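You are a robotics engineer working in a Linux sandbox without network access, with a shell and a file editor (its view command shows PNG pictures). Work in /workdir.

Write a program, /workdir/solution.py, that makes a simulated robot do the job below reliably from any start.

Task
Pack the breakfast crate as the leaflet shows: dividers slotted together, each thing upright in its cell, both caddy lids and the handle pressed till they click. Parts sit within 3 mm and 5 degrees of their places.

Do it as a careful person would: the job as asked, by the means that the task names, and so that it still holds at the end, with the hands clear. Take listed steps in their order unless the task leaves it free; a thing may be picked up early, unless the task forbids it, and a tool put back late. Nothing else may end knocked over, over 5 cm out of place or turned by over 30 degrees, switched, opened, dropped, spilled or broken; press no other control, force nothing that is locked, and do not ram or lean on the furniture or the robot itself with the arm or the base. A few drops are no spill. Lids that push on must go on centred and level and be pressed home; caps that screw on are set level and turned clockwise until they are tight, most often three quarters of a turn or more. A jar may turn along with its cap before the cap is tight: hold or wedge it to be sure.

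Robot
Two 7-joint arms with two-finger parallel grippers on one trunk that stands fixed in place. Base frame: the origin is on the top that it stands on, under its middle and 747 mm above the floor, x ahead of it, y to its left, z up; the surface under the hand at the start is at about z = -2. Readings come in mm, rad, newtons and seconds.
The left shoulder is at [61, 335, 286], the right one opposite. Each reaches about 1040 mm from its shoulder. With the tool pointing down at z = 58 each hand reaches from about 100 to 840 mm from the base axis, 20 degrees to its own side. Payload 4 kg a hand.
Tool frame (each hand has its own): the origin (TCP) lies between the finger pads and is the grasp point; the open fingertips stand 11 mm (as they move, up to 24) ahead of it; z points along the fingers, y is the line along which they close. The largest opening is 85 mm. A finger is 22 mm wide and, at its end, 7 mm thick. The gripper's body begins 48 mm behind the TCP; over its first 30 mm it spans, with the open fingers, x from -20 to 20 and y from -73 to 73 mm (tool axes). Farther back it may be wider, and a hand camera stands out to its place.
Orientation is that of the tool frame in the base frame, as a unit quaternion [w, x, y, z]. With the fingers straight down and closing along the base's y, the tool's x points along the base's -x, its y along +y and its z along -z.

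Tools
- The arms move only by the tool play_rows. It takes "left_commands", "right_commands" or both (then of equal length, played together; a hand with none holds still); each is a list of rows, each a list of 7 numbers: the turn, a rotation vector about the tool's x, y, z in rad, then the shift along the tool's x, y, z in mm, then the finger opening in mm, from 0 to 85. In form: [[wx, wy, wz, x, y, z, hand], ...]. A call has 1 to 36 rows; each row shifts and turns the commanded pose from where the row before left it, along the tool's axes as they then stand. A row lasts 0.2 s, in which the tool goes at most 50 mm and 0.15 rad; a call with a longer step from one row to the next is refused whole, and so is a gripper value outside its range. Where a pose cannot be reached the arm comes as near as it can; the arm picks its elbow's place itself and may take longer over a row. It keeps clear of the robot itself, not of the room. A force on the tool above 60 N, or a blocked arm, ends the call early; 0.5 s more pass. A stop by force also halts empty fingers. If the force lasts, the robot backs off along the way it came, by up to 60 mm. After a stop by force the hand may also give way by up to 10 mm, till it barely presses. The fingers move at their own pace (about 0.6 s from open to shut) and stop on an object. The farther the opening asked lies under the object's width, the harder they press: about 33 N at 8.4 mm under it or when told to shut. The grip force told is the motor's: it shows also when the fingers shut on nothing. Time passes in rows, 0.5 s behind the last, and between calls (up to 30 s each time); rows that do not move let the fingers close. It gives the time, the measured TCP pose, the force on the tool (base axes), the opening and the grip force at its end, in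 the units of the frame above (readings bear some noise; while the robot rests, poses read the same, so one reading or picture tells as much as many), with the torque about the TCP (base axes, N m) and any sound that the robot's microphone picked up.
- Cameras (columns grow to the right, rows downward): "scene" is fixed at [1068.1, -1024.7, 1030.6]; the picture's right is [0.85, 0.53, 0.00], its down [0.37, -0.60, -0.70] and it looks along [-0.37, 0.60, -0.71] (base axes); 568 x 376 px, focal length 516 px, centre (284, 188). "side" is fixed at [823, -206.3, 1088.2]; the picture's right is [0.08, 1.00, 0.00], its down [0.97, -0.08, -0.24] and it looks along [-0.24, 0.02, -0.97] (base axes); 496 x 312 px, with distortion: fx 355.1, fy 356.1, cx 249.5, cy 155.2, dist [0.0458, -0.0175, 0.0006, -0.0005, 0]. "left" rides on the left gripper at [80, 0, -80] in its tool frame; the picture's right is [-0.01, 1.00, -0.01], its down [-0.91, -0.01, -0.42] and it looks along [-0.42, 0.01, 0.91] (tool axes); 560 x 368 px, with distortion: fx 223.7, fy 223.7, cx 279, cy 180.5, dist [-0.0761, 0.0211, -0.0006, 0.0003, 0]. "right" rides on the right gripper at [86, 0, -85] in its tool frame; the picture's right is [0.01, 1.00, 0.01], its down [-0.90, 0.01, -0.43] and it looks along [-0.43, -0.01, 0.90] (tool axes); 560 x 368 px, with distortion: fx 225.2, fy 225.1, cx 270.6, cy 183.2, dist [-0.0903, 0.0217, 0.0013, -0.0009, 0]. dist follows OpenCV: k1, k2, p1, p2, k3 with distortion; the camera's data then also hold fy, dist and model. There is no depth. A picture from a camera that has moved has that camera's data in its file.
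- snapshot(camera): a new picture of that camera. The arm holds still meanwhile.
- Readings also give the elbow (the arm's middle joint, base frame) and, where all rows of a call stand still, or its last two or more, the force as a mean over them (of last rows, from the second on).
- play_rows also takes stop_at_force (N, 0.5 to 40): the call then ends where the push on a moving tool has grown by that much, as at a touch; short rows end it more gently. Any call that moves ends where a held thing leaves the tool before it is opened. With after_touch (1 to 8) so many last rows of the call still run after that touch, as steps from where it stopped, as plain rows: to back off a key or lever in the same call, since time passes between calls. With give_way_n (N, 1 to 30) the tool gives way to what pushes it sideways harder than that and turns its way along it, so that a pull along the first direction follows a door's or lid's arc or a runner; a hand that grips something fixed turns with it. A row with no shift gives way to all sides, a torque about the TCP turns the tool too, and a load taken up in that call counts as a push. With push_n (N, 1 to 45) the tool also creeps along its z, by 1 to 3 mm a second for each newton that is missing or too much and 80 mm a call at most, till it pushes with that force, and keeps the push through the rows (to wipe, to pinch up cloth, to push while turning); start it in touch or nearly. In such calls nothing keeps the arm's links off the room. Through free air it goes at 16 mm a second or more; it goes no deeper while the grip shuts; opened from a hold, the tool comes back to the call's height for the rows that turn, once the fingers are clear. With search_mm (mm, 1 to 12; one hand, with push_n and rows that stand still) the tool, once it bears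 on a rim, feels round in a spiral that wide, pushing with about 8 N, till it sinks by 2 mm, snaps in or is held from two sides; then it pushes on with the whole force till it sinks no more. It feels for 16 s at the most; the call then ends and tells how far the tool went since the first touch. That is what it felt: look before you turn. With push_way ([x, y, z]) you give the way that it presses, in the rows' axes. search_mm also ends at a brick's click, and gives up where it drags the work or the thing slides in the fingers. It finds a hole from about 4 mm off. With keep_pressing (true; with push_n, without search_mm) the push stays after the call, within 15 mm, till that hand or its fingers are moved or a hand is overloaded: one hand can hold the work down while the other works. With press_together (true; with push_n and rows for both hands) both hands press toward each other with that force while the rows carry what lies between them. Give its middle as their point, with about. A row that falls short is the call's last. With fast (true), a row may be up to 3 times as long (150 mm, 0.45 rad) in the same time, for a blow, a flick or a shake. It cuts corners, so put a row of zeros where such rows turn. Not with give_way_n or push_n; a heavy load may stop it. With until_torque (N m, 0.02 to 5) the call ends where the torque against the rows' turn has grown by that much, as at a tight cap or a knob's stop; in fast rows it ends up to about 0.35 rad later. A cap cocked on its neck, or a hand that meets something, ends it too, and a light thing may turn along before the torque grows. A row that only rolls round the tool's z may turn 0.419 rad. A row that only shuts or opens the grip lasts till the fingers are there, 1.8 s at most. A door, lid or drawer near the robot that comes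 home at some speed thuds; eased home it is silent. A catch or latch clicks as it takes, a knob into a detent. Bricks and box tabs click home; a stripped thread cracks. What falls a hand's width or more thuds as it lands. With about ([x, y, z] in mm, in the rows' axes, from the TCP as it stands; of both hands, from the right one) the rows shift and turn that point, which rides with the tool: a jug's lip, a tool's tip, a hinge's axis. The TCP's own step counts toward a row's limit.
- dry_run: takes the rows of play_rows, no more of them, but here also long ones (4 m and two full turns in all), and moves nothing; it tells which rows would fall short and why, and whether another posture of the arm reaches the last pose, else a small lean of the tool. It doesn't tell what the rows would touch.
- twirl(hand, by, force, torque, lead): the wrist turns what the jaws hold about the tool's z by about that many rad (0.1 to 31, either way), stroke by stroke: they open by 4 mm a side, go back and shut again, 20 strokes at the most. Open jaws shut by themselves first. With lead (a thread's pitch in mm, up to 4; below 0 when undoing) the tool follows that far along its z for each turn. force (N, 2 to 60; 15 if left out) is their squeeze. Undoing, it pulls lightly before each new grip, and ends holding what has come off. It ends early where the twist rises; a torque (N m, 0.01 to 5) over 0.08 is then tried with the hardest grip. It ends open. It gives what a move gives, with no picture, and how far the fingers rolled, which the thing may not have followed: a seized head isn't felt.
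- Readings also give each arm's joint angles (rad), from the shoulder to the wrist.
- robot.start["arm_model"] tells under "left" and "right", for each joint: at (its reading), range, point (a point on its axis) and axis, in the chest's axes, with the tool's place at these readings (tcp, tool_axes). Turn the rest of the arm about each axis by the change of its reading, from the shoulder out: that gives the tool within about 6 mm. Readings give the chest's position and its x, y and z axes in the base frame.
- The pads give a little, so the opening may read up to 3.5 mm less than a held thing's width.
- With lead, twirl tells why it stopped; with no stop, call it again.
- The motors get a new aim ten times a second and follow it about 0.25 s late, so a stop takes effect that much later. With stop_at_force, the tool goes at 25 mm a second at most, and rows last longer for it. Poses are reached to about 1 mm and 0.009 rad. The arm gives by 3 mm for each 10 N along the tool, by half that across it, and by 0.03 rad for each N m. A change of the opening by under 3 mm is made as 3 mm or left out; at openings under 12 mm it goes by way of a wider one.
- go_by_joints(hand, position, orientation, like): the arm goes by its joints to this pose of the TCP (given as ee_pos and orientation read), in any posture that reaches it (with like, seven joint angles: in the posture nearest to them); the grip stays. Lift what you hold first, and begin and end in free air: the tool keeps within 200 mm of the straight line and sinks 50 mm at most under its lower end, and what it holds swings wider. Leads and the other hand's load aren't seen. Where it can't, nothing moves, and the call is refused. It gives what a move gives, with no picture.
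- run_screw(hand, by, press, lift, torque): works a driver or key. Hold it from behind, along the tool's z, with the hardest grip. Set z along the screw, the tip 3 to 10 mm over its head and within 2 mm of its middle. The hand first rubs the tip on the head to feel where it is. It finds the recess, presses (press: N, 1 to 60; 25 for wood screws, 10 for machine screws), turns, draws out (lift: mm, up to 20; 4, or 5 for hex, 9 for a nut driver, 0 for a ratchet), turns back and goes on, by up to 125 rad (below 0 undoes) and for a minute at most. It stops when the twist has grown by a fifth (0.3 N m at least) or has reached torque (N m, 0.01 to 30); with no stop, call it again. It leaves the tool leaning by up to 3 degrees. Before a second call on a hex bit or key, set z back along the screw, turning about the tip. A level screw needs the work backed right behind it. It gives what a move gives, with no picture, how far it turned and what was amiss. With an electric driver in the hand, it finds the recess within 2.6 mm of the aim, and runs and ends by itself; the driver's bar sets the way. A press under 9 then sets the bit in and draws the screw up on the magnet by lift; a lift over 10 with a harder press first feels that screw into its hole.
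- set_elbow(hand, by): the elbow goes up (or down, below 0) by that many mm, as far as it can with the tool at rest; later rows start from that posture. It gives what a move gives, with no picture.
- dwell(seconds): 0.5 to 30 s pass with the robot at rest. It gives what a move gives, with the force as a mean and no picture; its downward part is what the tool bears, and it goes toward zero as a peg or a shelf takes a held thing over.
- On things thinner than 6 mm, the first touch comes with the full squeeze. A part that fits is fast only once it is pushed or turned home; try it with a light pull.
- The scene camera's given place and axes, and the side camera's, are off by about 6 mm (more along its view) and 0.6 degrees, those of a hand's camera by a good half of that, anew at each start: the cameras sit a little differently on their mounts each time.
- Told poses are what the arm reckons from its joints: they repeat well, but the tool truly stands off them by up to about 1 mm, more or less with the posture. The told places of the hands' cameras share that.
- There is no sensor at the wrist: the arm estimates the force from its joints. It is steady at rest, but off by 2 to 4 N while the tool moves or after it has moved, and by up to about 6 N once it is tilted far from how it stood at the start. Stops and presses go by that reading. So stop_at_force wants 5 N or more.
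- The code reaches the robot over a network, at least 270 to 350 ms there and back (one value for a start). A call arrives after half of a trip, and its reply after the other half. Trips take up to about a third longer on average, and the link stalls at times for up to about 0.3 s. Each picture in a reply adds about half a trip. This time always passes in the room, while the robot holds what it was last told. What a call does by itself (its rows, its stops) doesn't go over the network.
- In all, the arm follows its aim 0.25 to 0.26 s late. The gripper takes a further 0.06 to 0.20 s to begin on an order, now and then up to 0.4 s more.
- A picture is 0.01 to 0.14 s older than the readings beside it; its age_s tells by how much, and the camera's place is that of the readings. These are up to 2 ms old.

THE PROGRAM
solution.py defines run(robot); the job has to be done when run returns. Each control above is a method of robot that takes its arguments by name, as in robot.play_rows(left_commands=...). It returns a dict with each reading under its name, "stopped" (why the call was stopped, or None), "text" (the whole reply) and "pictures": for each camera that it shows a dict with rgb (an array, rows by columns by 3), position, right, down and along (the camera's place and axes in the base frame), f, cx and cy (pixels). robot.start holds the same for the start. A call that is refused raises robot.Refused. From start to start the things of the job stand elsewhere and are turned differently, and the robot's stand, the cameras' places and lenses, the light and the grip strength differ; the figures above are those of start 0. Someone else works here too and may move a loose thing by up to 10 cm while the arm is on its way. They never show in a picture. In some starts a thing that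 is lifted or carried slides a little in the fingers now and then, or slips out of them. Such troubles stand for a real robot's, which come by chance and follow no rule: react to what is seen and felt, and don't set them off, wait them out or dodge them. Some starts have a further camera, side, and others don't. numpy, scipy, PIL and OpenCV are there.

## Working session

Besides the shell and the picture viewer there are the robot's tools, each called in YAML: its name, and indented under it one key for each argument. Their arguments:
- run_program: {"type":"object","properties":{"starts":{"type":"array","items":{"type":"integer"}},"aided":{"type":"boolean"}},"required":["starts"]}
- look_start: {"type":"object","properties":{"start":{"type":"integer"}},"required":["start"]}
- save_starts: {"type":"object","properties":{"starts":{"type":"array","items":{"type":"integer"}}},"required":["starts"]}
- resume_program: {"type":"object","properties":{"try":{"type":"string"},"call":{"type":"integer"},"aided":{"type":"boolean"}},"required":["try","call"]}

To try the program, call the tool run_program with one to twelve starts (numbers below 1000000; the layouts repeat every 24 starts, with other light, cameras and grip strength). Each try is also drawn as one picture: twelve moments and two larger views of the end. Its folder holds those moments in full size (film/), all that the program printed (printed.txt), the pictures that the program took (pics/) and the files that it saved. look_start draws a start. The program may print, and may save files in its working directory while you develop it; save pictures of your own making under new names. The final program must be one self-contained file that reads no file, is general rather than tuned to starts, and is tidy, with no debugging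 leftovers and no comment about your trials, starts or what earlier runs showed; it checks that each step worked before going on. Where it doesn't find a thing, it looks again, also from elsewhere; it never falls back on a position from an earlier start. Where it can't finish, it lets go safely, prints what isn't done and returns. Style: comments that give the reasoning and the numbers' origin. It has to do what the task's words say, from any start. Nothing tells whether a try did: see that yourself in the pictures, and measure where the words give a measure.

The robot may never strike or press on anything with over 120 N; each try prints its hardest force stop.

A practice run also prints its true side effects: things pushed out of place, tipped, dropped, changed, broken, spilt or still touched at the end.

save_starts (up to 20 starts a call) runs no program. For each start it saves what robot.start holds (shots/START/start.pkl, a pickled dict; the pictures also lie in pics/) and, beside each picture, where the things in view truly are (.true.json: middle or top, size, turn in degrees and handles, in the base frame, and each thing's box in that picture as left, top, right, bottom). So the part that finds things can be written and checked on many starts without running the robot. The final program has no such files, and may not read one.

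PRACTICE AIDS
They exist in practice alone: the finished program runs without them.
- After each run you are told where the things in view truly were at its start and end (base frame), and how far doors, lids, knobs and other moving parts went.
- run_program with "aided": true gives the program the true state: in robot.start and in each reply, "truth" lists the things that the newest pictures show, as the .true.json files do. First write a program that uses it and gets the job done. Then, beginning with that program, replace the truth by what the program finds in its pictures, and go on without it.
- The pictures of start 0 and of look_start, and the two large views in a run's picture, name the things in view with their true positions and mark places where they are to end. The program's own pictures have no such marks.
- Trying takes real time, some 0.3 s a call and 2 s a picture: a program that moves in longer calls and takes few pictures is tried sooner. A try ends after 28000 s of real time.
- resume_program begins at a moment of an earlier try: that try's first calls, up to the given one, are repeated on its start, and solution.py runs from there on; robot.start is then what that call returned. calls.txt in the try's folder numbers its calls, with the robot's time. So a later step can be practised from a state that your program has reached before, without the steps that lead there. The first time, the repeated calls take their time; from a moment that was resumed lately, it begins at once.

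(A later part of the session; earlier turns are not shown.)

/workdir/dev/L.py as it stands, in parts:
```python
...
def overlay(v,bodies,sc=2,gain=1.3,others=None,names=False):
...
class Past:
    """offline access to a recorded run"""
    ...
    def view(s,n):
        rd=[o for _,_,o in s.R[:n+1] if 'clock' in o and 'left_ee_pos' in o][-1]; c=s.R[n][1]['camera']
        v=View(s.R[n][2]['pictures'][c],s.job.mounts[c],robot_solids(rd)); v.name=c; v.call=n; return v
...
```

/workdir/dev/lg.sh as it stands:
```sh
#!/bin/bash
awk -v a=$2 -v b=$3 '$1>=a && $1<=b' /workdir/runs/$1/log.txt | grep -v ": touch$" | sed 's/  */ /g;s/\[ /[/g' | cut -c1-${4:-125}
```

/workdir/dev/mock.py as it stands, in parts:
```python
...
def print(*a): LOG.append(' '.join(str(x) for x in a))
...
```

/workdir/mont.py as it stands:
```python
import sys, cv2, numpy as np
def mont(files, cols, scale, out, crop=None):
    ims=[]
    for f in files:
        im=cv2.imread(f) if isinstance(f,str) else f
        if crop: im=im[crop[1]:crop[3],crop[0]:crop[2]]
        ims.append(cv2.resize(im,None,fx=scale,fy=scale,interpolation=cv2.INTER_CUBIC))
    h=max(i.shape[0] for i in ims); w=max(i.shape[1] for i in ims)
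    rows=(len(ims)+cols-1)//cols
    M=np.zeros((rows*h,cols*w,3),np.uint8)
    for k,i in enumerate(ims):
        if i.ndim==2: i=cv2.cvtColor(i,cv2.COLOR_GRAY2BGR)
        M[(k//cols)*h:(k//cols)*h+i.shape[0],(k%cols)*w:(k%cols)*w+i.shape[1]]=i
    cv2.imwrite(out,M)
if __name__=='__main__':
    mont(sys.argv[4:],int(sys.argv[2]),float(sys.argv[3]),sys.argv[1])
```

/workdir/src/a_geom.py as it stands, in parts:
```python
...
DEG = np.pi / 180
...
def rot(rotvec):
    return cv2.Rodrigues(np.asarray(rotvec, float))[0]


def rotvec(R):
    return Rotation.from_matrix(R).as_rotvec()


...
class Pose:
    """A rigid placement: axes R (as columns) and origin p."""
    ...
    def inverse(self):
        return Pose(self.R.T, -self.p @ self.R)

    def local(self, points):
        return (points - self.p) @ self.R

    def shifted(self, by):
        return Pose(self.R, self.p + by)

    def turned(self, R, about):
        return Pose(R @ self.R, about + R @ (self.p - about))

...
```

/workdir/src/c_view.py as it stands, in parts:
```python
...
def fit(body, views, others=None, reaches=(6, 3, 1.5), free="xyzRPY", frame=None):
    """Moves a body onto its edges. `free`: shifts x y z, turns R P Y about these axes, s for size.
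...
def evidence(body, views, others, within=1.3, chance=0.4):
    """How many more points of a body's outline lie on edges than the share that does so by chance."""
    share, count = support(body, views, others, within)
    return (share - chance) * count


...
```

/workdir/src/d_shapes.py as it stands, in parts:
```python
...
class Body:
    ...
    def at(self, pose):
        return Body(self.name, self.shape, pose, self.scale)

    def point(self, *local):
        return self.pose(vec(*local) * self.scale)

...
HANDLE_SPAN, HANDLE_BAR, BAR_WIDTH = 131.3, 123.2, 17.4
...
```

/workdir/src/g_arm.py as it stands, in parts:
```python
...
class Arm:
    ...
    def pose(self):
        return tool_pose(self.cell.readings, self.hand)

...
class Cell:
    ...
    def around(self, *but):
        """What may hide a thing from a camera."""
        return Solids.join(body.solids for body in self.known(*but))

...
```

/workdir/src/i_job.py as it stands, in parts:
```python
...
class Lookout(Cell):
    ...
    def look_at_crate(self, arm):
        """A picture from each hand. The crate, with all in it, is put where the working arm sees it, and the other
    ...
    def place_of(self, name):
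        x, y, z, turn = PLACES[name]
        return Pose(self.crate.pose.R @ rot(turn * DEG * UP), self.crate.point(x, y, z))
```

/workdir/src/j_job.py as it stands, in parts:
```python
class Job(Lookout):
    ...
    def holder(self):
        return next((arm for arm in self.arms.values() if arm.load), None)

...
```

```bash
cd /workdir && awk '/^[0-9]+ tea [0-9]/{p=1} /^[0-9]+ jam /{p=0} p' runs/035_start153/log.txt | cut -c1-170 | head -120
```

```text
312 tea 566.0
312   pick tea right -0.1 room 40.0 61 [ 0.  0. 75.] [ 417. -340.   77.] [ 0.  0. -1.]
315     look [0.5 0.1 0. ] [ 0.78 66.  ] 0.73
319     grip 42.5 42.6 [0.9 0.1 0.1] [-0.1  0.9  1.2]
326     anchor right [-0.5 -0.1  0. ] [-1.4 -0.1  0. ] [0.88 0.9 ]
326     load [-1.7 -0.   0.5] 1.6 [[0.82, 52.0], [0.72, 46.0]]  0.85
328     down [ 0.7 -0.3 -0.4] [-1.   0.5  7.2]
335     anchor right [ 0.2 -0.2  0. ] [-0.9  0.1  0. ] [0.93 0.9 ]
335     packed tea [0.4 0.2 0. ] 0.0 [[0.89, 62.0], [0.65, 42.0]] 0.49
335 muesli 602.0
335   pick muesli right -0.2 room 15.6 61 [ 0.  0. 88.] [ 451. -185.   91.] [ 0.  0. -1.]
338     look [-0.2  0.   0. ] [ 0.86 72.  ] 0.78
342     grip 42.2 43.0 [-0.2 -0.5 -0.2] [-0.7 -0.5  1.6]
349     anchor right [ 0.2 -0.2  0. ] [-1.   0.1  0. ] [0.98 0.9 ]
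349     load [ 0.   0.  -0.1] -0.3 [[0.94, 49.0], [0.89, 57.0]]  0.83
351       # stopped in row 19 (right hand): touch
351     down [ 0.3  0.4 -0.1] [-1.5  0.   0.8]
358     anchor right [-0.2  0.2  0. ] [-1.2  0.4  0. ] [0.94 0.9 ]
358     packed muesli [ 1.1 -0.3  0. ] 0.0 [[0.85, 72.0], [0.86, 49.0]] 0.79
358 biscuits 635.6
358   pick biscuits right -0.1 room 40.0 61 [ 0.  0. 88.] [ 612. -160.   91.] [ 0.  0. -1.]
361     look [-0.3 -0.3  0. ] [ 0.89 72.  ] 0.82
365     grip 41.4 43.0 [ 0.1 -0.2 -0.8] [-1.1 -0.2  2. ]
372     anchor right [-0.   0.1  0. ] [-0.9 -0.1  0. ] [0.96 0.89]
372     load [0.  0.  0.1] -0.2 [[0.93, 49.0], [0.79, 57.0]]  0.83
374       # stopped in row 19 (right hand): touch
374     down [-0.1  0.6 -0.4] [-0.9  0.7  2.6]
381     anchor right [ 0.3 -0.1  0. ] [-0.8 -0.   0. ] [0.91 0.89]
381     packed biscuits [0.9 0.3 0. ] 0.0 [[0.86, 72.0], [0.89, 49.0]] 0.81
381 coffee 669.3
381   pick coffee right -0.1 room 16.3 61 [ 0.  0. 75.] [ 531. -191.   77.] [ 0.  0. -1.]
384     look [0.4 0.3 0. ] [ 0.78 66.  ] 0.71
388     grip 42.5 42.6 [ 0.3 -0.3 -0.1] [-1.8  1.   1.4]
395     anchor right [ 0.1 -0.1  0. ] [-1.5  0.2  0. ] [0.9  0.87]
395     load [-0.5  0.  -0.3] 0.9 [[0.76, 52.0], [0.66, 47.0]]  0.83
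397       # stopped in row 19 (right hand): touch
397     down [-0.5  0.5  0. ] [-1.1  0.   1.5]
402     anchor right [-0.2  0.2  0. ] [-1.6  0.2  0. ] [0.87 0.88]
402     packed coffee [-0.2  0.7  0. ] 0.0 [[0.77, 66.0], [0.61, 45.0]] 0.59
402 tea lid 701.4
402   pick tea lid left -2.6 room 4.3 61 [ 0.  0. 25.] [662. 112.  28.] [-0.07 -0.03 -1.  ]
407     look [-0.6  0.6  0. ] [ 0.79 41.  ] 0.76
411     grip 43.7 43.0 [ 0.3  0.2 -0.1] [-0.2 -0.1  1.6]
418     anchor left [-0.6  0.9  0. ] [-0.2  0.3  0. ] [0.9  0.86]
418     load [-0.1  0.   0.2] -1.7 [[0.78, 24.0], [0.64, 22.0]]  0.86
418     packed tea [-0.3 -0.   0. ] 0.0 [[0.84, 53.0], [0.6, 39.0]] 0.5
420     down [0.2 0.9 1.1] [0.  0.5 7.7]
428     on top 2.1 [ 0.3 -0.2  6.2]
429       # a touch in row 4; it went on from row 10 / heard: snap
429     press 15 [-0.4  0.9 14.8] [ 0.7 -1.   0.1]
431     on top 1.1 [ 0.7 -0.4  4.9]
435     anchor left [-0.2 -0.3  0. ] [ 0.4 -0.7  0. ] [0.88 0.86]
435     packed tea lid [ 0.3 -0.3  0. ] 0.0 [[0.94, 67.0], [0.81, 47.0]] 0.82
435 coffee lid 757.0
435   pick coffee lid right -2.4 room 2.8 61 [ 0.  0. 25.] [ 623. -237.   28.] [ 0.01  0.03 -1.  ]
438     look [-0.3 -0.3  0. ] [ 0.79 42.  ] 0.72
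442     grip 43.7 43.0 [-0.   0.2 -0. ] [-1.9  0.8  0.6]
449     anchor right [ 0.3 -1.8  0. ] [-0.4 -0.7  0. ] [0.94 0.87]
449     load [-0.2  0.   0.1] 2.1 [[0.76, 24.0], [0.59, 22.0]]  0.83
449     packed coffee [-0.3 -0.2  0. ] 0.0 [[0.68, 53.0], [0.62, 38.0]] 0.56
451       # stopped in row 8 (right hand): touch
451     down [ 0.5 -0.7  1.7] [-1.8 -0.1  2.3]
457     on top 2.2 [-1.7 -0.3  7.3]
458       # a touch in row 4; it went on from row 10 / heard: snap
458     press 15 [-0.3 -0.4 15.5] [-1.2  0.2 -0.8]
460     on top 1.0 [-1.8 -0.5  4.2]
464     anchor right [0.2 0.1 0. ] [-0.7  1.2  0. ] [0.94 0.88]
464     packed coffee lid [0.2 0.3 0. ] 0.0 [[0.79, 68.0], [0.74, 47.0]] 0.72
```

```bash
cd /workdir; awk '/^[0-9]+ honey /{p=1} p' runs/035_start149/log.txt | cut -c1-150 | grep -v "anchor" | head -70
```

```text
651 honey 1074.1
651   pick honey left -2.6 room 40.0 58 [ 0.  0. 69.] [ 308. -217.   71.] [ 0.  0. -1.]
656     look [ 0.1 -0.3  0. ] [ 0.88 78.  ] 0.82
661     grip 40.3 40.3 [ 0.6  0.5 -0.6] [0.1 1.  0.3]
668     load [-0.   0.   0.6] -0.0 [[0.89, 57.0], [0.83, 56.0]]  0.84
670     down [-0.2 -0.4 -1.1] [-0.9  1.5  6.5]
677     packed honey [ 0.3 -0.2  0. ] 0.0 [[0.89, 79.0], [0.83, 44.0]] 0.82
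691     packed milk [ 0.4 -0.1  0. ] 0.0 [[0.7, 46.0], [0.77, 52.0], [0.91, 45.0], [0.86, 61.0]] 0.79
691     packed orange juice [-0.   0.2  0. ] 0.0 [[0.66, 55.0], [0.86, 56.0], [0.86, 56.0], [0.74, 63.0]] 0.76
691     packed berry juice [1.2 0.8 0. ] 0.0 [[0.73, 53.0], [0.73, 62.0], [0.9, 24.0], [0.81, 57.0]] 0.71
691     packed water [-1.1 -0.3  0. ] 0.0 [[0.76, 21.0], [0.93, 56.0], [0.91, 60.0], [0.7, 50.0]] 0.8
691     packed muesli [ 0.4 -0.5  0. ] 0.0 [[0.82, 64.0], [0.78, 56.0], [0.84, 72.0], [0.89, 66.0]] 0.82
691     packed biscuits [ 0.6 -0.   0. ] 0.0 [[0.93, 64.0], [0.92, 66.0], [0.95, 71.0], [0.84, 56.0]] 0.88
691     packed tea lid [0.3 0.5 0. ] 0.0 [[0.75, 50.0], [0.72, 44.0], [0.76, 54.0], [0.91, 65.0]] 0.77
691     packed coffee lid [-1.3  0.5  0. ] 0.0 [[0.76, 60.0], [0.8, 66.0], [0.71, 68.0], [0.71, 36.0]] 0.73
691     packed jam [0.3 0.7 0. ] 0.0 [[0.65, 69.0], [0.57, 50.0], [0.76, 60.0], [0.77, 73.0]] 0.65
691     packed salt [-0.4  0.8  0. ] 0.0 [[0.77, 88.0], [0.8, 74.0], [0.83, 74.0], [0.77, 84.0]] 0.78
691     packed pepper [-0.1  0.3  0. ] 0.0 [[0.76, 87.0], [0.62, 78.0], [0.71, 78.0], [0.64, 79.0]] 0.67
691     packed honey [ 0.1 -0.3  0. ] 0.0 [[0.75, 79.0], [0.82, 76.0], [0.75, 68.0], [0.78, 55.0]] 0.74
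691 handle 1137.1
691   pick handle left -4.2 room 40.0 45 [-10.   0. 129.] [764. 443. 123.] [ 0.3  -0.27 -0.91]
694     look [ 1.8 -2.3  0. ] [  0.92 161.  ] 0.77
698     grip 16.8 17.1 [-0.1 -0.6  0.5] [ 1.3  0.7 -0.1]
705     load [-0.4  0.  -2.4] -0.5 [[0.7, 60.0], [0.67, 121.0]]  0.87
707     down [ 0.6 -0.2 -1. ] [1.4 2.  1.8]
715     on top -0.3 [-0.9  0.9  6.5]
716       # a touch in row 4; it went on from row 10 / heard: snap
716     press 15 [-0.6 -0.5 14.8] [ 1.4  0.7 -1. ]
718     on top -1.3 [0.3 0.1 5.5]
722     packed handle [-0.  -0.2  0. ] 0.0 [[0.9, 118.0], [0.88, 158.0]] 0.85
736     packed milk [ 0.3 -0.1  0. ] 0.0 [[0.75, 34.0], [0.81, 52.0], [0.92, 45.0], [0.91, 61.0]] 0.83
736     packed orange juice [-0.1  0.1  0. ] 0.0 [[0.71, 41.0], [0.85, 56.0], [0.9, 56.0], [0.78, 63.0]] 0.79
736     packed berry juice [1.  0.8 0. ] 0.0 [[0.72, 42.0], [0.77, 62.0], [0.9, 24.0], [0.76, 57.0]] 0.73
736     packed water [-1.1 -0.4  0. ] 0.0 [[0.44, 9.0], [0.93, 56.0], [0.91, 60.0], [0.74, 50.0]] 0.8
736     packed muesli [ 0.6 -0.7  0. ] 0.0 [[0.81, 62.0], [0.66, 39.0], [0.73, 59.0], [0.86, 38.0]] 0.73
736     packed biscuits [ 0.7 -0.1  0. ] 0.0 [[0.94, 62.0], [0.85, 40.0], [0.92, 61.0], [0.75, 37.0]] 0.85
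736     packed tea lid [0.5 0.6 0. ] 0.0 [[0.75, 49.0], [0.55, 32.0], [0.64, 40.0], [0.79, 39.0]] 0.62
736     packed coffee lid [-1.8  0.4  0. ] 0.0 [[0.69, 61.0], [0.65, 39.0], [0.55, 57.0], [0.73, 21.0]] 0.57
736     packed jam [0.4 0.6 0. ] 0.0 [[0.68, 69.0], [0.56, 51.0], [0.66, 39.0], [0.78, 73.0]] 0.64
736     packed salt [-0.4  0.7  0. ] 0.0 [[0.77, 88.0], [0.83, 74.0], [0.81, 64.0], [0.71, 84.0]] 0.76
736     packed pepper [-0.   0.2  0. ] 0.0 [[0.73, 88.0], [0.61, 78.0], [0.75, 64.0], [0.59, 79.0]] 0.65
736     packed honey [ 0.2 -0.5  0. ] 0.0 [[0.77, 79.0], [0.76, 75.0], [0.71, 41.0], [0.76, 55.0]] 0.72
736 coffee lid 1213.1
736 coffee lid: its place is out of reach
736 coffee lid 1213.1
736 coffee lid: its place is out of reach
736 coffee lid 1213.1
736 coffee lid: its place is out of reach
736 coffee lid 1213.1
736 coffee lid: its place is out of reach
736 coffee lid 1213.1
736 coffee lid: its place is out of reach
736 coffee lid 1213.1
736 coffee lid: its place is out of reach
740 CRATE [523.97871385  74.95121465   1.97782658] -41.65522411821767 0.984088574648321
740 real 1478.0029335021973 1407.448061466217
```

```bash
cd /workdir && awk '/^[0-9]+ honey /{p=1} p' runs/035_start153/log.txt | cut -c1-150 | head -120
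```

```text
561 honey 951.7
561   pick honey right -0.2 room 40.0 59 [ 0.  0. 70.] [ 365. -221.   72.] [ 0.  0. -1.]
564     look [-0.4  0.2  0. ] [ 0.89 78.  ] 0.85
569     grip 40.7 40.8 [ 0.5 -0.5 -0.4] [-1.9 -0.5  0.4]
576     anchor right [ 0.4 -0.   0. ] [-1.  -0.3  0. ] [0.82 0.89]
576     load [-0.  -0.   0.7] 0.5 [[0.83, 58.0], [0.79, 58.0]]  0.83
578     down [-0.6  1.1 -0.9] [-2.4 -1.2  6.3]
585     anchor right [-0.   0.2  0. ] [-1.4 -0.3  0. ] [0.81 0.89]
585     packed honey [1.3 1.7 0. ] 0.0 [[0.93, 78.0], [0.93, 63.0]] 0.88
589     grip 40.7 40.8 [-0.  -0.1 -1.4] [-1.3  0.4  0.6]
598     anchor right [ 0.2 -0.2  0. ] [-1.3 -0.5  0. ] [0.85 0.88]
598     packed honey [1.4 1.  0. ] 0.0 [[0.94, 78.0], [0.88, 65.0]] 0.87
602     grip 40.7 40.8 [-0.3 -1.1 -0.3] [-0.4 -0.5  0.6]
609     anchor right [-0.1 -0.1  0. ] [-1.4 -0.3  0. ] [0.83 0.88]
609     packed honey [1.2 0.6 0. ] 0.0 [[0.94, 78.0], [0.87, 65.0]] 0.86
623     packed milk [-0.7  0.   0. ] 0.0 [[0.77, 55.0], [0.84, 36.0], [0.95, 58.0], [0.91, 51.0]] 0.84
623     packed orange juice [-0.3  0.7  0. ] 0.0 [[0.75, 58.0], [0.9, 56.0], [0.95, 56.0], [0.73, 58.0]] 0.78
623     packed berry juice [-0.9 -0.   0. ] 0.0 [[0.69, 32.0], [0.9, 61.0], [0.95, 56.0], [0.65, 59.0]] 0.74
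623     packed water [-0.1  0.2  0. ] 0.0 [[0.84, 55.0], [0.92, 56.0], [0.84, 62.0], [0.43, 14.0]] 0.81
623     packed muesli [ 0.8 -0.   0. ] 0.0 [[0.9, 56.0], [0.83, 58.0], [0.91, 71.0], [0.82, 66.0]] 0.85
623     packed biscuits [0.8 0.5 0. ] 0.0 [[0.89, 66.0], [0.79, 68.0], [0.91, 72.0], [0.79, 52.0]] 0.82
623     packed tea lid [0.3 0.2 0. ] 0.0 [[0.76, 43.0], [0.65, 43.0], [0.72, 55.0], [0.86, 64.0]] 0.7
623     packed coffee lid [0.5 0.  0. ] 0.0 [[0.86, 62.0], [0.8, 64.0], [0.66, 62.0], [0.57, 23.0]] 0.72
623     packed jam [0.5 0.6 0. ] 0.0 [[0.74, 52.0], [0.65, 48.0], [0.76, 51.0], [0.94, 66.0]] 0.77
623     packed salt [-0.3  0.5  0. ] 0.0 [[0.88, 80.0], [0.83, 72.0], [0.86, 75.0], [0.82, 87.0]] 0.82
623     packed pepper [0.4 1.1 0. ] 0.0 [[0.66, 87.0], [0.69, 71.0], [0.71, 75.0], [0.67, 82.0]] 0.66
623     packed honey [1.2 0.8 0. ] 0.0 [[0.95, 66.0], [0.9, 58.0], [0.79, 68.0], [0.81, 63.0]] 0.83
623 handle 1041.0
623   pick handle left -0.5 room 40.0 45 [  0.   0. 130.] [551. 410. 125.] [-0.  0. -1.]
626     look [-0.5 -0.2  0. ] [  0.98 105.  ] 0.9
630     grip 16.6 17.3 [-0.6  0.9 -0.4] [ 1.2 -0.2  0.5]
637     anchor left [-0.3  1.3  0. ] [-0.1  0.5  0. ] [0.89 0.8 ]
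637     load [ 0.7 -0.1  0.7] 0.0 [[0.74, 38.0], [0.89, 116.0]]  0.84
639       # stopped in row 7 (left hand): touch
639     down [-0.2  1.2 26.6] [ 0.8 -0.2  1.2]
641       # stopped in row 4 (left hand): touch
641     down [-0.1 -2.2 26.5] [ 0.8 -0.8 -0.1]
643       # stopped in row 3 (left hand): touch
643     down [-0.2  1.4 26.4] [ 1.1 -0.2 -0.7]
646     anchor left [-0.1 -0.1  0. ] [ 0.1 -0.8  0. ] [0.91 0.81]
646     load [ 0.2 -0.2  0.8] -0.0 [[0.86, 38.0], [0.83, 116.0]]  0.94
648     down [ 0.  -1.2 -2.2] [ 0.5 -0.5 -1.6]
659     on top -17.9 [ 1.1 -0.7  0.1]
660     press 15 [ -0.4   0.5 -20.7] [ 1.3 -1.3  0.5]
665     on top -34.2 [ 2.  -0.9  1. ]
666       # a touch in row 9; it went on from row 10
666     press 28 [-0.5  0.2  1. ] [ 0.1 -0.3  1. ]
671     on top -48.1 [ 0.8 -0.4  5.2]
672       # a touch in row 8; it went on from row 10
672     press 40 [ 1.4 -1.8 15.3] [ 1.8 -1.3  1.1]
674     on top -47.9 [-0.4 -0.4  7.5]
675 handle: it didn't click
675 handle 1130.4
675   pick handle right -0.6 room 18.4 45 [  0.   0. 130.] [472. -19. 143.] [ 0. -0. -1.]
680     look [-3.4  0.6  0. ] [  0.12 103.  ] -0.65
680    weak handle -0.71 [  0.06 103.  ]
680 handle: the handle isn't where it was
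680 handle 1140.5
692    at place handle [-6.3  5.6 42.2] [ 1.  0. -1.] -0.12
692    searched handle [472. -19.  13.] -> (array([386., -10.,  32.]), 77)
692   pick handle right -77.5 room -5.4 23 [ 64.  12. 135.] [521.  39.  76.] [-0.48  0.31 -0.82]
695     look [-0.8  0.4  0. ] [  0.88 111.  ] 0.83
698       # stopped in row 13 (right hand): touch
699 handle: the fingers met something on their way in
699 handle 1190.2
712    searched handle [386. -10.  32.] -> (array([382., -14.,  33.]), 77)
712   pick handle right -70.1 room -5.0 23 [-64.  15. 131.] [502. -84.  78.] [-0.29 -0.24 -0.93]
715     look [-0.8 -0.4  0. ] [ 0.79 66.  ] 0.74
720     grip 17.0 17.3 [-0.2  1.3 -3. ] [-0.2  0.   8.3]
721   meet -7.0 [ -40. -269.  199.] [-0.35  0.34 -0.87] [ 0.34 -0.35 -0.87] room 1.3
725    no way left [ 321. -295.  270.] [ 0.34 -0.35 -0.87]
725   meet -7.0 [-40. 269. 199.] [ 0.34  0.35 -0.87] [-0.35 -0.34 -0.87] room 1.3
732     load [-1.  -0.2  1.7] -0.3 [[0.96, 63.0], [0.91, 89.0]] slid 1.02
736     grip 16.6 17.3 [ 0.5 -0.7 -0.3] [-0.2 -0.5  2.1]
745     anchor left [-0.  -0.5  0. ] [ 0.4 -1.2  0. ] [0.82 0.84]
745     load [ 2.8 -0.   0.4] 0.5 [[0.91, 40.0], [0.9, 143.0]]  0.83
747       # stopped in row 14 (left hand): touch
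747     down [ 0.  -0.3  2.2] [-0.5 -1.1  3.8]
757     on top 0.4 [ 0.4 -0.1  5.8]
758       # a touch in row 4; it went on from row 10 / heard: snap
758     press 15 [-0.4  0.4 13.7] [ 0.2 -0.1  1.1]
760     on top -0.6 [-1.4 -0.4  6.2]
764     anchor left [-0.1  0.4  0. ] [ 0.4 -0.7  0. ] [0.81 0.84]
764     packed handle [0. 0. 0.] 0.0 [[0.93, 107.0], [0.81, 162.0]] 0.83
778     packed milk [-0.7 -0.2  0. ] 0.0 [[0.74, 40.0], [0.88, 41.0], [0.97, 46.0], [0.85, 43.0]] 0.83
778     packed orange juice [-0.3  0.5  0. ] 0.0 [[0.75, 45.0], [0.89, 57.0], [0.9, 28.0], [0.7, 41.0]] 0.76
778     packed berry juice [-0.8  0.1  0. ] 0.0 [[0.74, 19.0], [0.93, 61.0], [0.89, 50.0], [0.73, 39.0]] 0.77
778     packed water [-0.3  0.2  0. ] 0.0 [[0.79, 32.0], [0.95, 56.0], [0.86, 49.0], [0.55, 19.0]] 0.81
778     packed muesli [-1.3  0.3  0. ] 0.0 [[0.8, 46.0], [0.72, 47.0], [0.94, 61.0], [0.77, 61.0]] 0.75
778     packed biscuits [-4.4  0.6  0. ] 0.0 [[0.88, 62.0], [0.79, 56.0], [0.81, 52.0], [0.8, 52.0]] 0.76
778     packed tea lid [-2.5 -1.9  0. ] 0.0 [[0.68, 39.0], [0.63, 37.0], [0.8, 54.0], [0.86, 60.0]] 0.66
778     packed coffee lid [-5.2 -0.   0. ] 0.0 [[0.8, 60.0], [0.64, 60.0], [0.53, 33.0], [0.5, 15.0]] 0.58
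778     packed jam [ 3.6 -2.2  0. ] 0.0 [[0.8, 52.0], [0.62, 29.0], [0.79, 50.0], [0.85, 76.0]] 0.77
778     packed salt [1.3 0.9 0. ] 0.0 [[0.82, 80.0], [0.78, 47.0], [0.83, 66.0], [0.79, 88.0]] 0.77
778     packed pepper [1.8 1.2 0. ] 0.0 [[0.67, 87.0], [0.59, 44.0], [0.71, 68.0], [0.68, 82.0]] 0.64
778     packed honey [-4.2  5.6  0. ] 0.0 [[0.96, 66.0], [0.55, 21.0], [0.81, 39.0], [0.86, 69.0]] 0.82
778 biscuits 1342.2
778 biscuits: its place is out of reach
778 tea lid 1342.2
778 tea lid: its place is out of reach
778 coffee lid 1342.2
778 coffee lid: its place is out of reach
778 jam 1342.2
784     anchor right [0.1 0.4 0. ] [-0.7  0.9  0. ] [0.91 0.89]
784     packed jam [ 3.9 -2.8  0. ] 0.0 [[0.89, 74.0], [0.73, 48.0]] 0.79
788     grip 40.3 40.8 [-0.9 -0.1 -0.2] [-1.9  1.2  0.2]
797     anchor right [-0.2  0.1  0. ] [-0.7  0.3  0. ] [0.92 0.89]
797     packed jam [1.4 0.3 0. ] 0.0 [[0.91, 76.0], [0.73, 46.0]] 0.8
797 pepper 1367.5
803     anchor right [ 0.1 -0.1  0. ] [-0.6 -0.5  0. ] [0.9 0.8]
803     packed pepper [1.6 1.  0. ] 0.0 [[0.77, 88.0], [0.7, 63.0]] 0.71
807     grip 40.0 40.6 [ 0.2 -0.1 -0.7] [-0.9  0.1  0.9]
816     anchor right [ 0.1 -0.   0. ] [-0.6 -0.3  0. ] [0.9  0.79]
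816     packed pepper [0.6 0.9 0. ] 0.0 [[0.8, 88.0], [0.71, 64.0]] 0.73
816 honey 1389.6
822     anchor right [0.  0.1 0. ] [-0.8 -0.3  0. ] [0.89 0.83]
822     packed honey [-4.2  5.7  0. ] 0.0 [[0.94, 79.0], [0.8, 61.0]] 0.84
826     grip 40.3 40.8 [ 0.5  0.  -0.8] [-1.  -0.4  1.6]
835     anchor right [-0.  0.  0.] [-0.8 -0.4  0. ] [0.89 0.83]
835     packed honey [0.3 0.5 0. ] 0.0 [[0.92, 78.0], [0.85, 65.0]] 0.85
```

```bash
cd /workdir/dev && cat see.py | head -30; ./lg.sh 035_start153 634 660 200; OMP_NUM_THREADS=1 python see.py 035_start153 "handle" 1.5 2 636 637 645 646 | tail -3
```

```text
# usage: see.py run names scale cols n1 n2 ... (names: comma list, 'all' or '-'; 'z' suffix on scale crops round the first name)
from L import *
P=Past(sys.argv[1]); ims=[]; zoom=sys.argv[3].endswith('z'); sc=float(sys.argv[3].rstrip('z'))
N=[n for a in sys.argv[5:] for n in (P.shots(*map(int,a.split('-'))) if '-' in a else [int(a)])]
for n in N:
    m=n
    while m+1<len(P.R) and P.R[m+1][0]=='snapshot': m+=1
    j=P.at(m); v=P.view(n)
    B=[] if sys.argv[2]=='-' else j.known() if sys.argv[2]=='all' else [j.crate if k=='crate' else j.bodies[k] for k in sys.argv[2].split(',') if k in j.bodies or k=='crate']
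    im=overlay(v,B,sc,1.3,lambda b:j.around(b))
    if zoom and B:
        c=np.clip(v.project(B[0].middle)[0]*sc,(300,220),v.size*sc-(300,220)).astype(int); im=im[c[1]-220:c[1]+220,c[0]-300:c[0]+300].copy()
    cv2.putText(im,f'{n} {v.name}',(5,20),0,.6,(0,255,255),2); ims.append(im)
mont(ims,int(sys.argv[4]),1,'/workdir/v/a.png')
637 anchor left [-0.3 1.3 0. ] [-0.1 0.5 0. ] [0.89 0.8 ]
637 load [0.7 -0.1 0.7] 0.0 [[0.74, 38.0], [0.89, 116.0]] 0.84
639 down [-0.2 1.2 26.6] [0.8 -0.2 1.2]
641 down [-0.1 -2.2 26.5] [0.8 -0.8 -0.1]
643 down [-0.2 1.4 26.4] [1.1 -0.2 -0.7]
646 anchor left [-0.1 -0.1 0. ] [0.1 -0.8 0. ] [0.91 0.81]
646 load [0.2 -0.2 0.8] -0.0 [[0.86, 38.0], [0.83, 116.0]] 0.94
648 down [0. -1.2 -2.2] [0.5 -0.5 -1.6]
659 on top -17.9 [1.1 -0.7 0.1]
660 press 15 [-0.4 0.5 -20.7] [1.3 -1.3 0.5]
```

View /workdir/v/a.png

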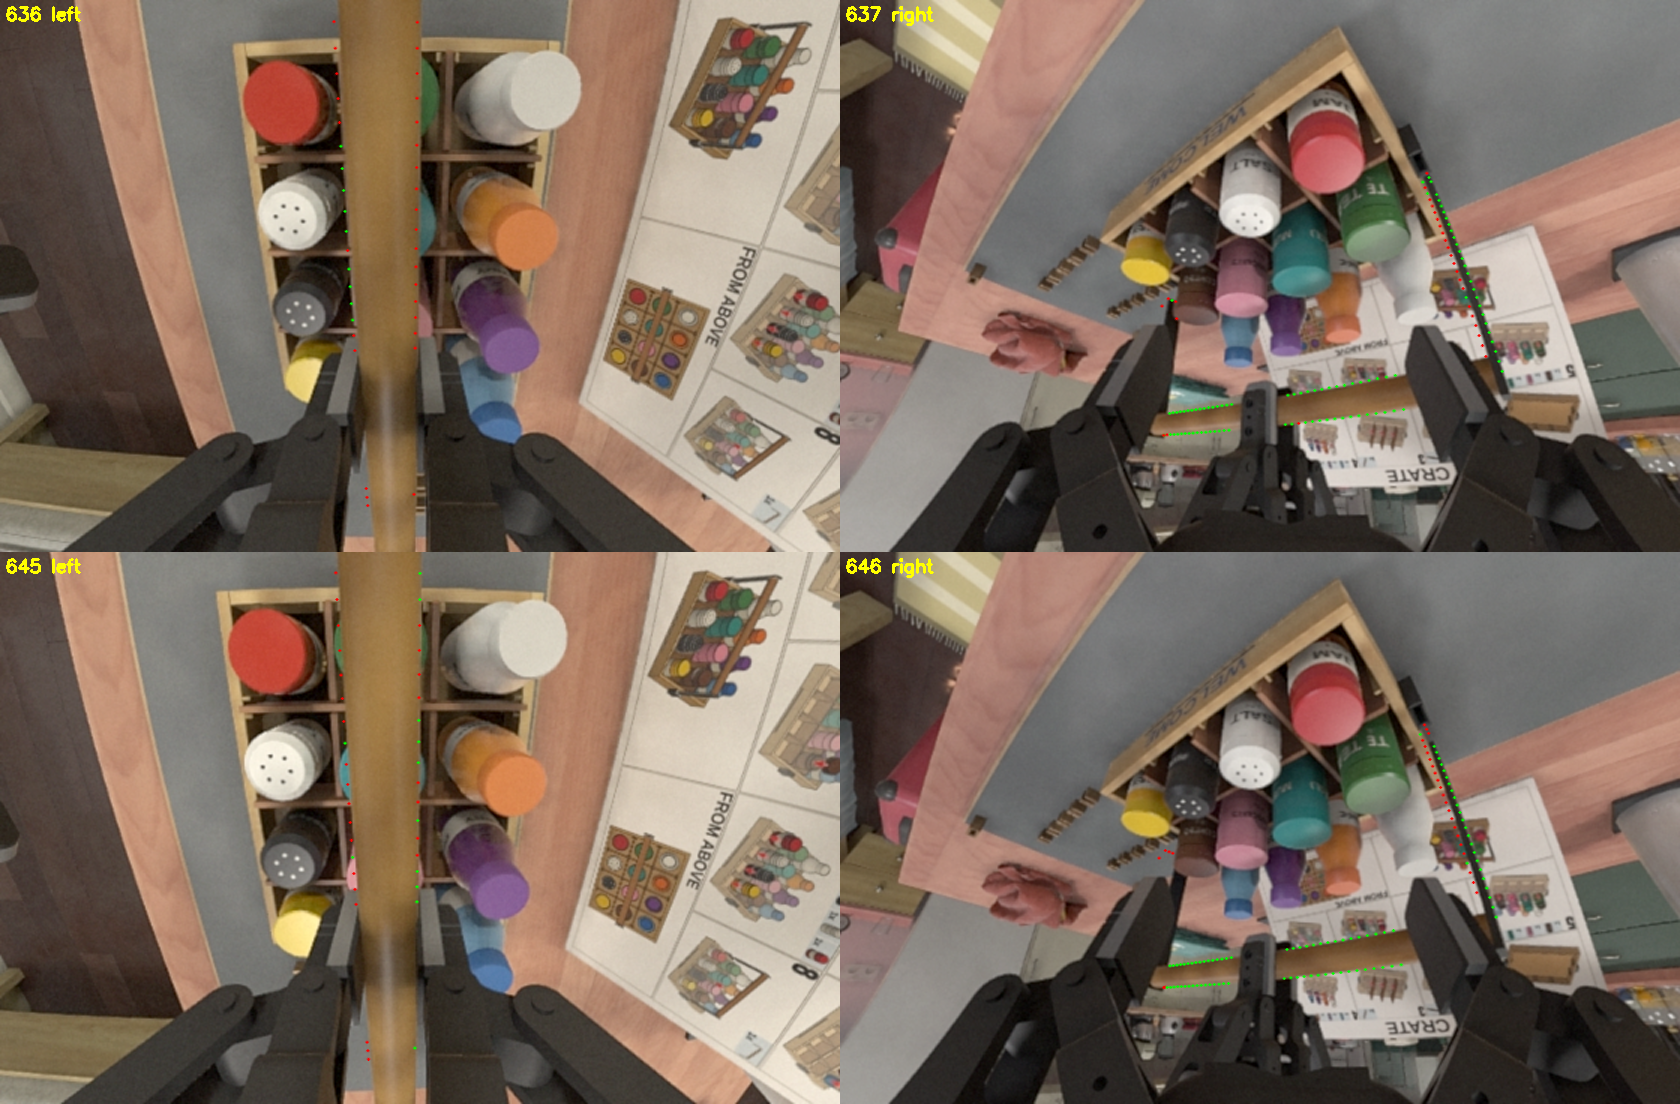

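```bash
cd /workdir && sed -n 125,204p src/d_shapes.py; cat > dev/t72.py <<'EOF'
from L import *
P=Past('035_start153'); ims=[]
for n in (637,646):
    j=P.at(n); arm=j.holder(); V=[P.view(n-1),P.view(n)]; it=iter(V); j.snapshot=lambda c:next(it)
    V=j.look_at_crate(arm); b=arm.load; others=j.around(b)
    pads=Pose(b.pose.R,b.point(0,0,HANDLE_BAR)); p0=b.pose
    print('scale',b.scale,j.crate.scale,'pose vs place',j.place_of('handle').local(b.pose.p),rotvec(j.place_of('handle').R.T@b.pose.R)/DEG,'tool',rotvec(arm.hold.R)/DEG)
    res=[]
    for r in range(-12,13,2):
      for x in (-6,-3,0,3,6):
        g=b.at(p0.turned(rot(r*DEG*pads.x),pads.p).shifted(x*pads.x))
        fit(g,V,others,(2,1,1),'xzPR',pads)
        res.append((evidence(g,V,others,1,.2),pads.local((g.pose*p0.inverse())(pads.p)),pads.R.T@rotvec(g.pose.R@p0.R.T)/DEG,g))
    res.sort(key=lambda t:-t[0]); print('now',evidence(b,V,others,1,.2))
    for r in res[:14:2]: print(round(r[0],1),r[1],r[2])
    for g in (b,res[0][3]):
        ims.append(overlay(V[1],[g],3,1.5,lambda b:others)[200:950,550:1450])
mont(ims,2,1,'/workdir/v/a.png')
EOF
cd dev; OMP_NUM_THREADS=1 python t72.py
```

```text
SHAKER = Lathe([(20, 0.4), (20.4, 30), (20.4, 54), (19.7, 67), (15.5, 72)], (10, 22, 60), 44, [(19.7, 67)])
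LID = Lathe([(21.6, 0), (21.6, 14.3)], (8,))
LID_SEAT = 68.0     # of a closed lid's lower rim, over its caddy's foot
LID_ON_CADDY = Lathe([*(CADDY.profile[:4] - (0, LID_SEAT)), *LID.profile], LID.plain)

# The crate's frame: x points to its front, away from the leaflet, y to the side where the dividers wait.
FLOOR, RIM, DIVIDER_HEIGHT = 6.0, 38.0, 44.0
BOARD_X, BOARD_Y, BOARD_THICKNESS = (-114, 182), (-404, 404), 9.0
HANDLE_SPAN, HANDLE_BAR, BAR_WIDTH = 131.3, 123.2, 17.4
# Fixed on the board: two rows of blocks that hold the dividers on edge, and two sockets for the handle.
RACK = Solids.join([*(Solids.box((x - 9, x + 9), (177, 331), (0, 13)) for x in (-18, 86)),
                    *(Solids.box((x - 7, x + 7), (357, 387), (0, 26)) for x in (-98, 165))])


def crate_shape(inner_x=88.6, inner_y=118.6, wall=7.8):
    outer_x, outer_y = inner_x + wall, inner_y + wall
    solids = [Solids.box((-outer_x, outer_x), (-outer_y, outer_y), (0, FLOOR))]
    lines = rectangle(outer_x, outer_y, 0)
    for s in (-1, 1):
        solids += [Solids.box((s * inner_x, s * outer_x), (-outer_y, outer_y), (0, RIM)),
                   Solids.box((-outer_x, outer_x), (s * inner_y, s * outer_y), (0, RIM))]
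        lines += [((s * inner_x, y - 20, RIM), (s * inner_x, y + 20, RIM), s * EX) for y in (-90, -30, 30, 90)]
        lines += [((x - 20, s * inner_y, RIM), (x + 20, s * inner_y, RIM), s * EY) for x in (-60, 0, 60)]
        lines += [((s * outer_x, -outer_y, RIM), (s * outer_x, outer_y, RIM), -EX * (s > 0)),
                  ((-outer_x, s * outer_y, RIM), (outer_x, s * outer_y, RIM), -s * EY)]
    return Shape(solids, lines, height=RIM)


def divider_shape(half, slots, slot_z):
    """A board on edge, along its x. Its slots open at the height `slot_z`."""
    top = DIVIDER_HEIGHT
    stops = [-half + 3] + [x + k for x in slots for k in (-5, 5)] + [half - 3]
    corners = []
    for s in (-1, 1):
        for z, out in ((0, -UP), (top, UP)):
            ends = stops if z == slot_z else (stops[0], stops[-1])
            corners += [((a, 2 * s, z), (b, 2 * s, z), s * EY, out) for a, b in zip(ends[::2], ends[1::2])]
        corners += [((k * half, 2 * s, 3), (k * half, 2 * s, top - 2), s * EY, k * EX) for k in (-1, 1)]
        corners += [((s * half, -1, top), (s * half, 1, top), s * EX, UP)] * 3
    shape = Shape([Solids.box((-half, half), (-2, 2), (0, top))], corners=corners, height=top, half=half)
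    shape.slots = [(x, abs(slot_z - depth)) for x in slots for depth in (5, 10, 15)]
    return shape


def handle_shape():
    """A round bar along x on two flat legs."""
    radius, top = BAR_WIDTH / 2, 133.5
    solids, corners = [Solids.rod((-HANDLE_SPAN, 0, HANDLE_BAR), (HANDLE_SPAN, 0, HANDLE_BAR), radius)], []
    for x in (-HANDLE_SPAN, HANDLE_SPAN):
        solids.append(Solids.box((x - 2, x + 2), (-8.5, 8.5), (0, top)))
        for k in (-1, 1):
            face = x + 2 * k
            corners += [((face, 8.5 * s, 6), (face, 8.5 * s, top), k * EX, s * EY) for s in (-1, 1)]
            corners += [((face, -7, z), (face, 7, z), k * EX, out) for z, out in ((0, -UP), (top, UP))]
    return Shape(solids, corners=corners, cones=[((-122, 0, HANDLE_BAR), (122, 0, HANDLE_BAR), radius, radius)],
                 height=HANDLE_BAR + radius, half=HANDLE_SPAN)


def leaflet_shape(half=196, length=280):
    """A card that leans back at 60 degrees from its lower edge, with its prop behind it."""
    lean = Pose(rot(-30 * DEG * EY))
    corners = lean([(0, -half, 0), (0, half, 0), (0, half, length), (0, -half, length), (0, -half, 0)])
    inward = [unit(lean((0, 0, length / 2)) - (a + b) / 2) for a, b in chain(corners)]
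    return Shape([Solids.box((-60, 0), (-half, half), (0, length)).placed(lean),
                  Solids.box((-200, -100), (-half, half), (0, 170))],
                 [(a, b, side) for (a, b), side in zip(chain(corners), inward)], pitch=10)


def pads_shape(opening=85.2):
    w, tip = opening / 2, tip_reach(opening)
    lines = []
    for side in (-1, 1):
        lines += [((-7, side * w, tip), (7, side * w, tip)),
                  ((11, side * (w + 2), tip - 37.5), (11, side * (w + 6), tip - 37.5))]
        lines += [((x, side * y, tip - 4), (x, side * y, tip - 36)) for x, y in ((-11, w), (11, w + 1), (11, w + 6.6))]
    return Shape([], lines, pitch=1)


CRATE, HANDLE, LEAFLET, PADS = crate_shape(), handle_shape(), leaflet_shape(), pads_shape()
LONG, SHORT = divider_shape(118, (-60, 0, 60), DIVIDER_HEIGHT), divider_shape(88, (-30, 30), 0)
    anchor left [ 0. -0.  0.] [ 0.2 -0.8  0. ] [0.87 0.79]
scale 0.9956746109951363 0.9956746109951363 pose vs place [-1.72 -6.54 47.82] [   0.31   -4.35 -179.78] tool [-177.22   -0.06   -0.05]
now 99.87257782594608
101.8 [-0.15 -0.    0.05] [-2.37 -0.02  0.  ]
101.2 [-0.54 -0.    0.02] [-13.31   0.03   0.  ]
100.6 [-0.14  0.    0.03] [-2.32 -0.02  0.  ]
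99.8 [-0.5   0.    0.03] [-11.99   0.02   0.  ]
98.1 [ 0.21 -0.    0.06] [ 6.72 -0.06  0.  ]
96.1 [0.1  0.   0.06] [ 5.35 -0.05  0.  ]
95.5 [0.05 0.   0.06] [ 5.36 -0.06  0.01]
    anchor left [ 0. -0.  0.] [ 0.2 -0.7  0. ] [0.91 0.82]
scale 0.9956746109951363 0.9956746109951363 pose vs place [-0.51 -9.7  48.92] [  -0.18   -7.58 -179.57] tool [-172.25   -0.06   -0.04]
now 97.94298015704905
112.0 [-0.52  0.    0.05] [-10.03  -0.05  -0.01]
110.9 [-0.54  0.    0.06] [-10.01  -0.06   0.  ]
109.3 [-0.56 -0.    0.06] [-10.3   -0.05  -0.  ]
108.6 [-0.58 -0.    0.1 ] [-10.29  -0.08  -0.01]
106.0 [-0.41  0.01  0.07] [-8.85 -0.07  0.01]
98.8 [-0.23  0.01  0.08] [-3.13 -0.07  0.01]
95.5 [0.1  0.   0.06] [ 7.25 -0.09  0.01]
```

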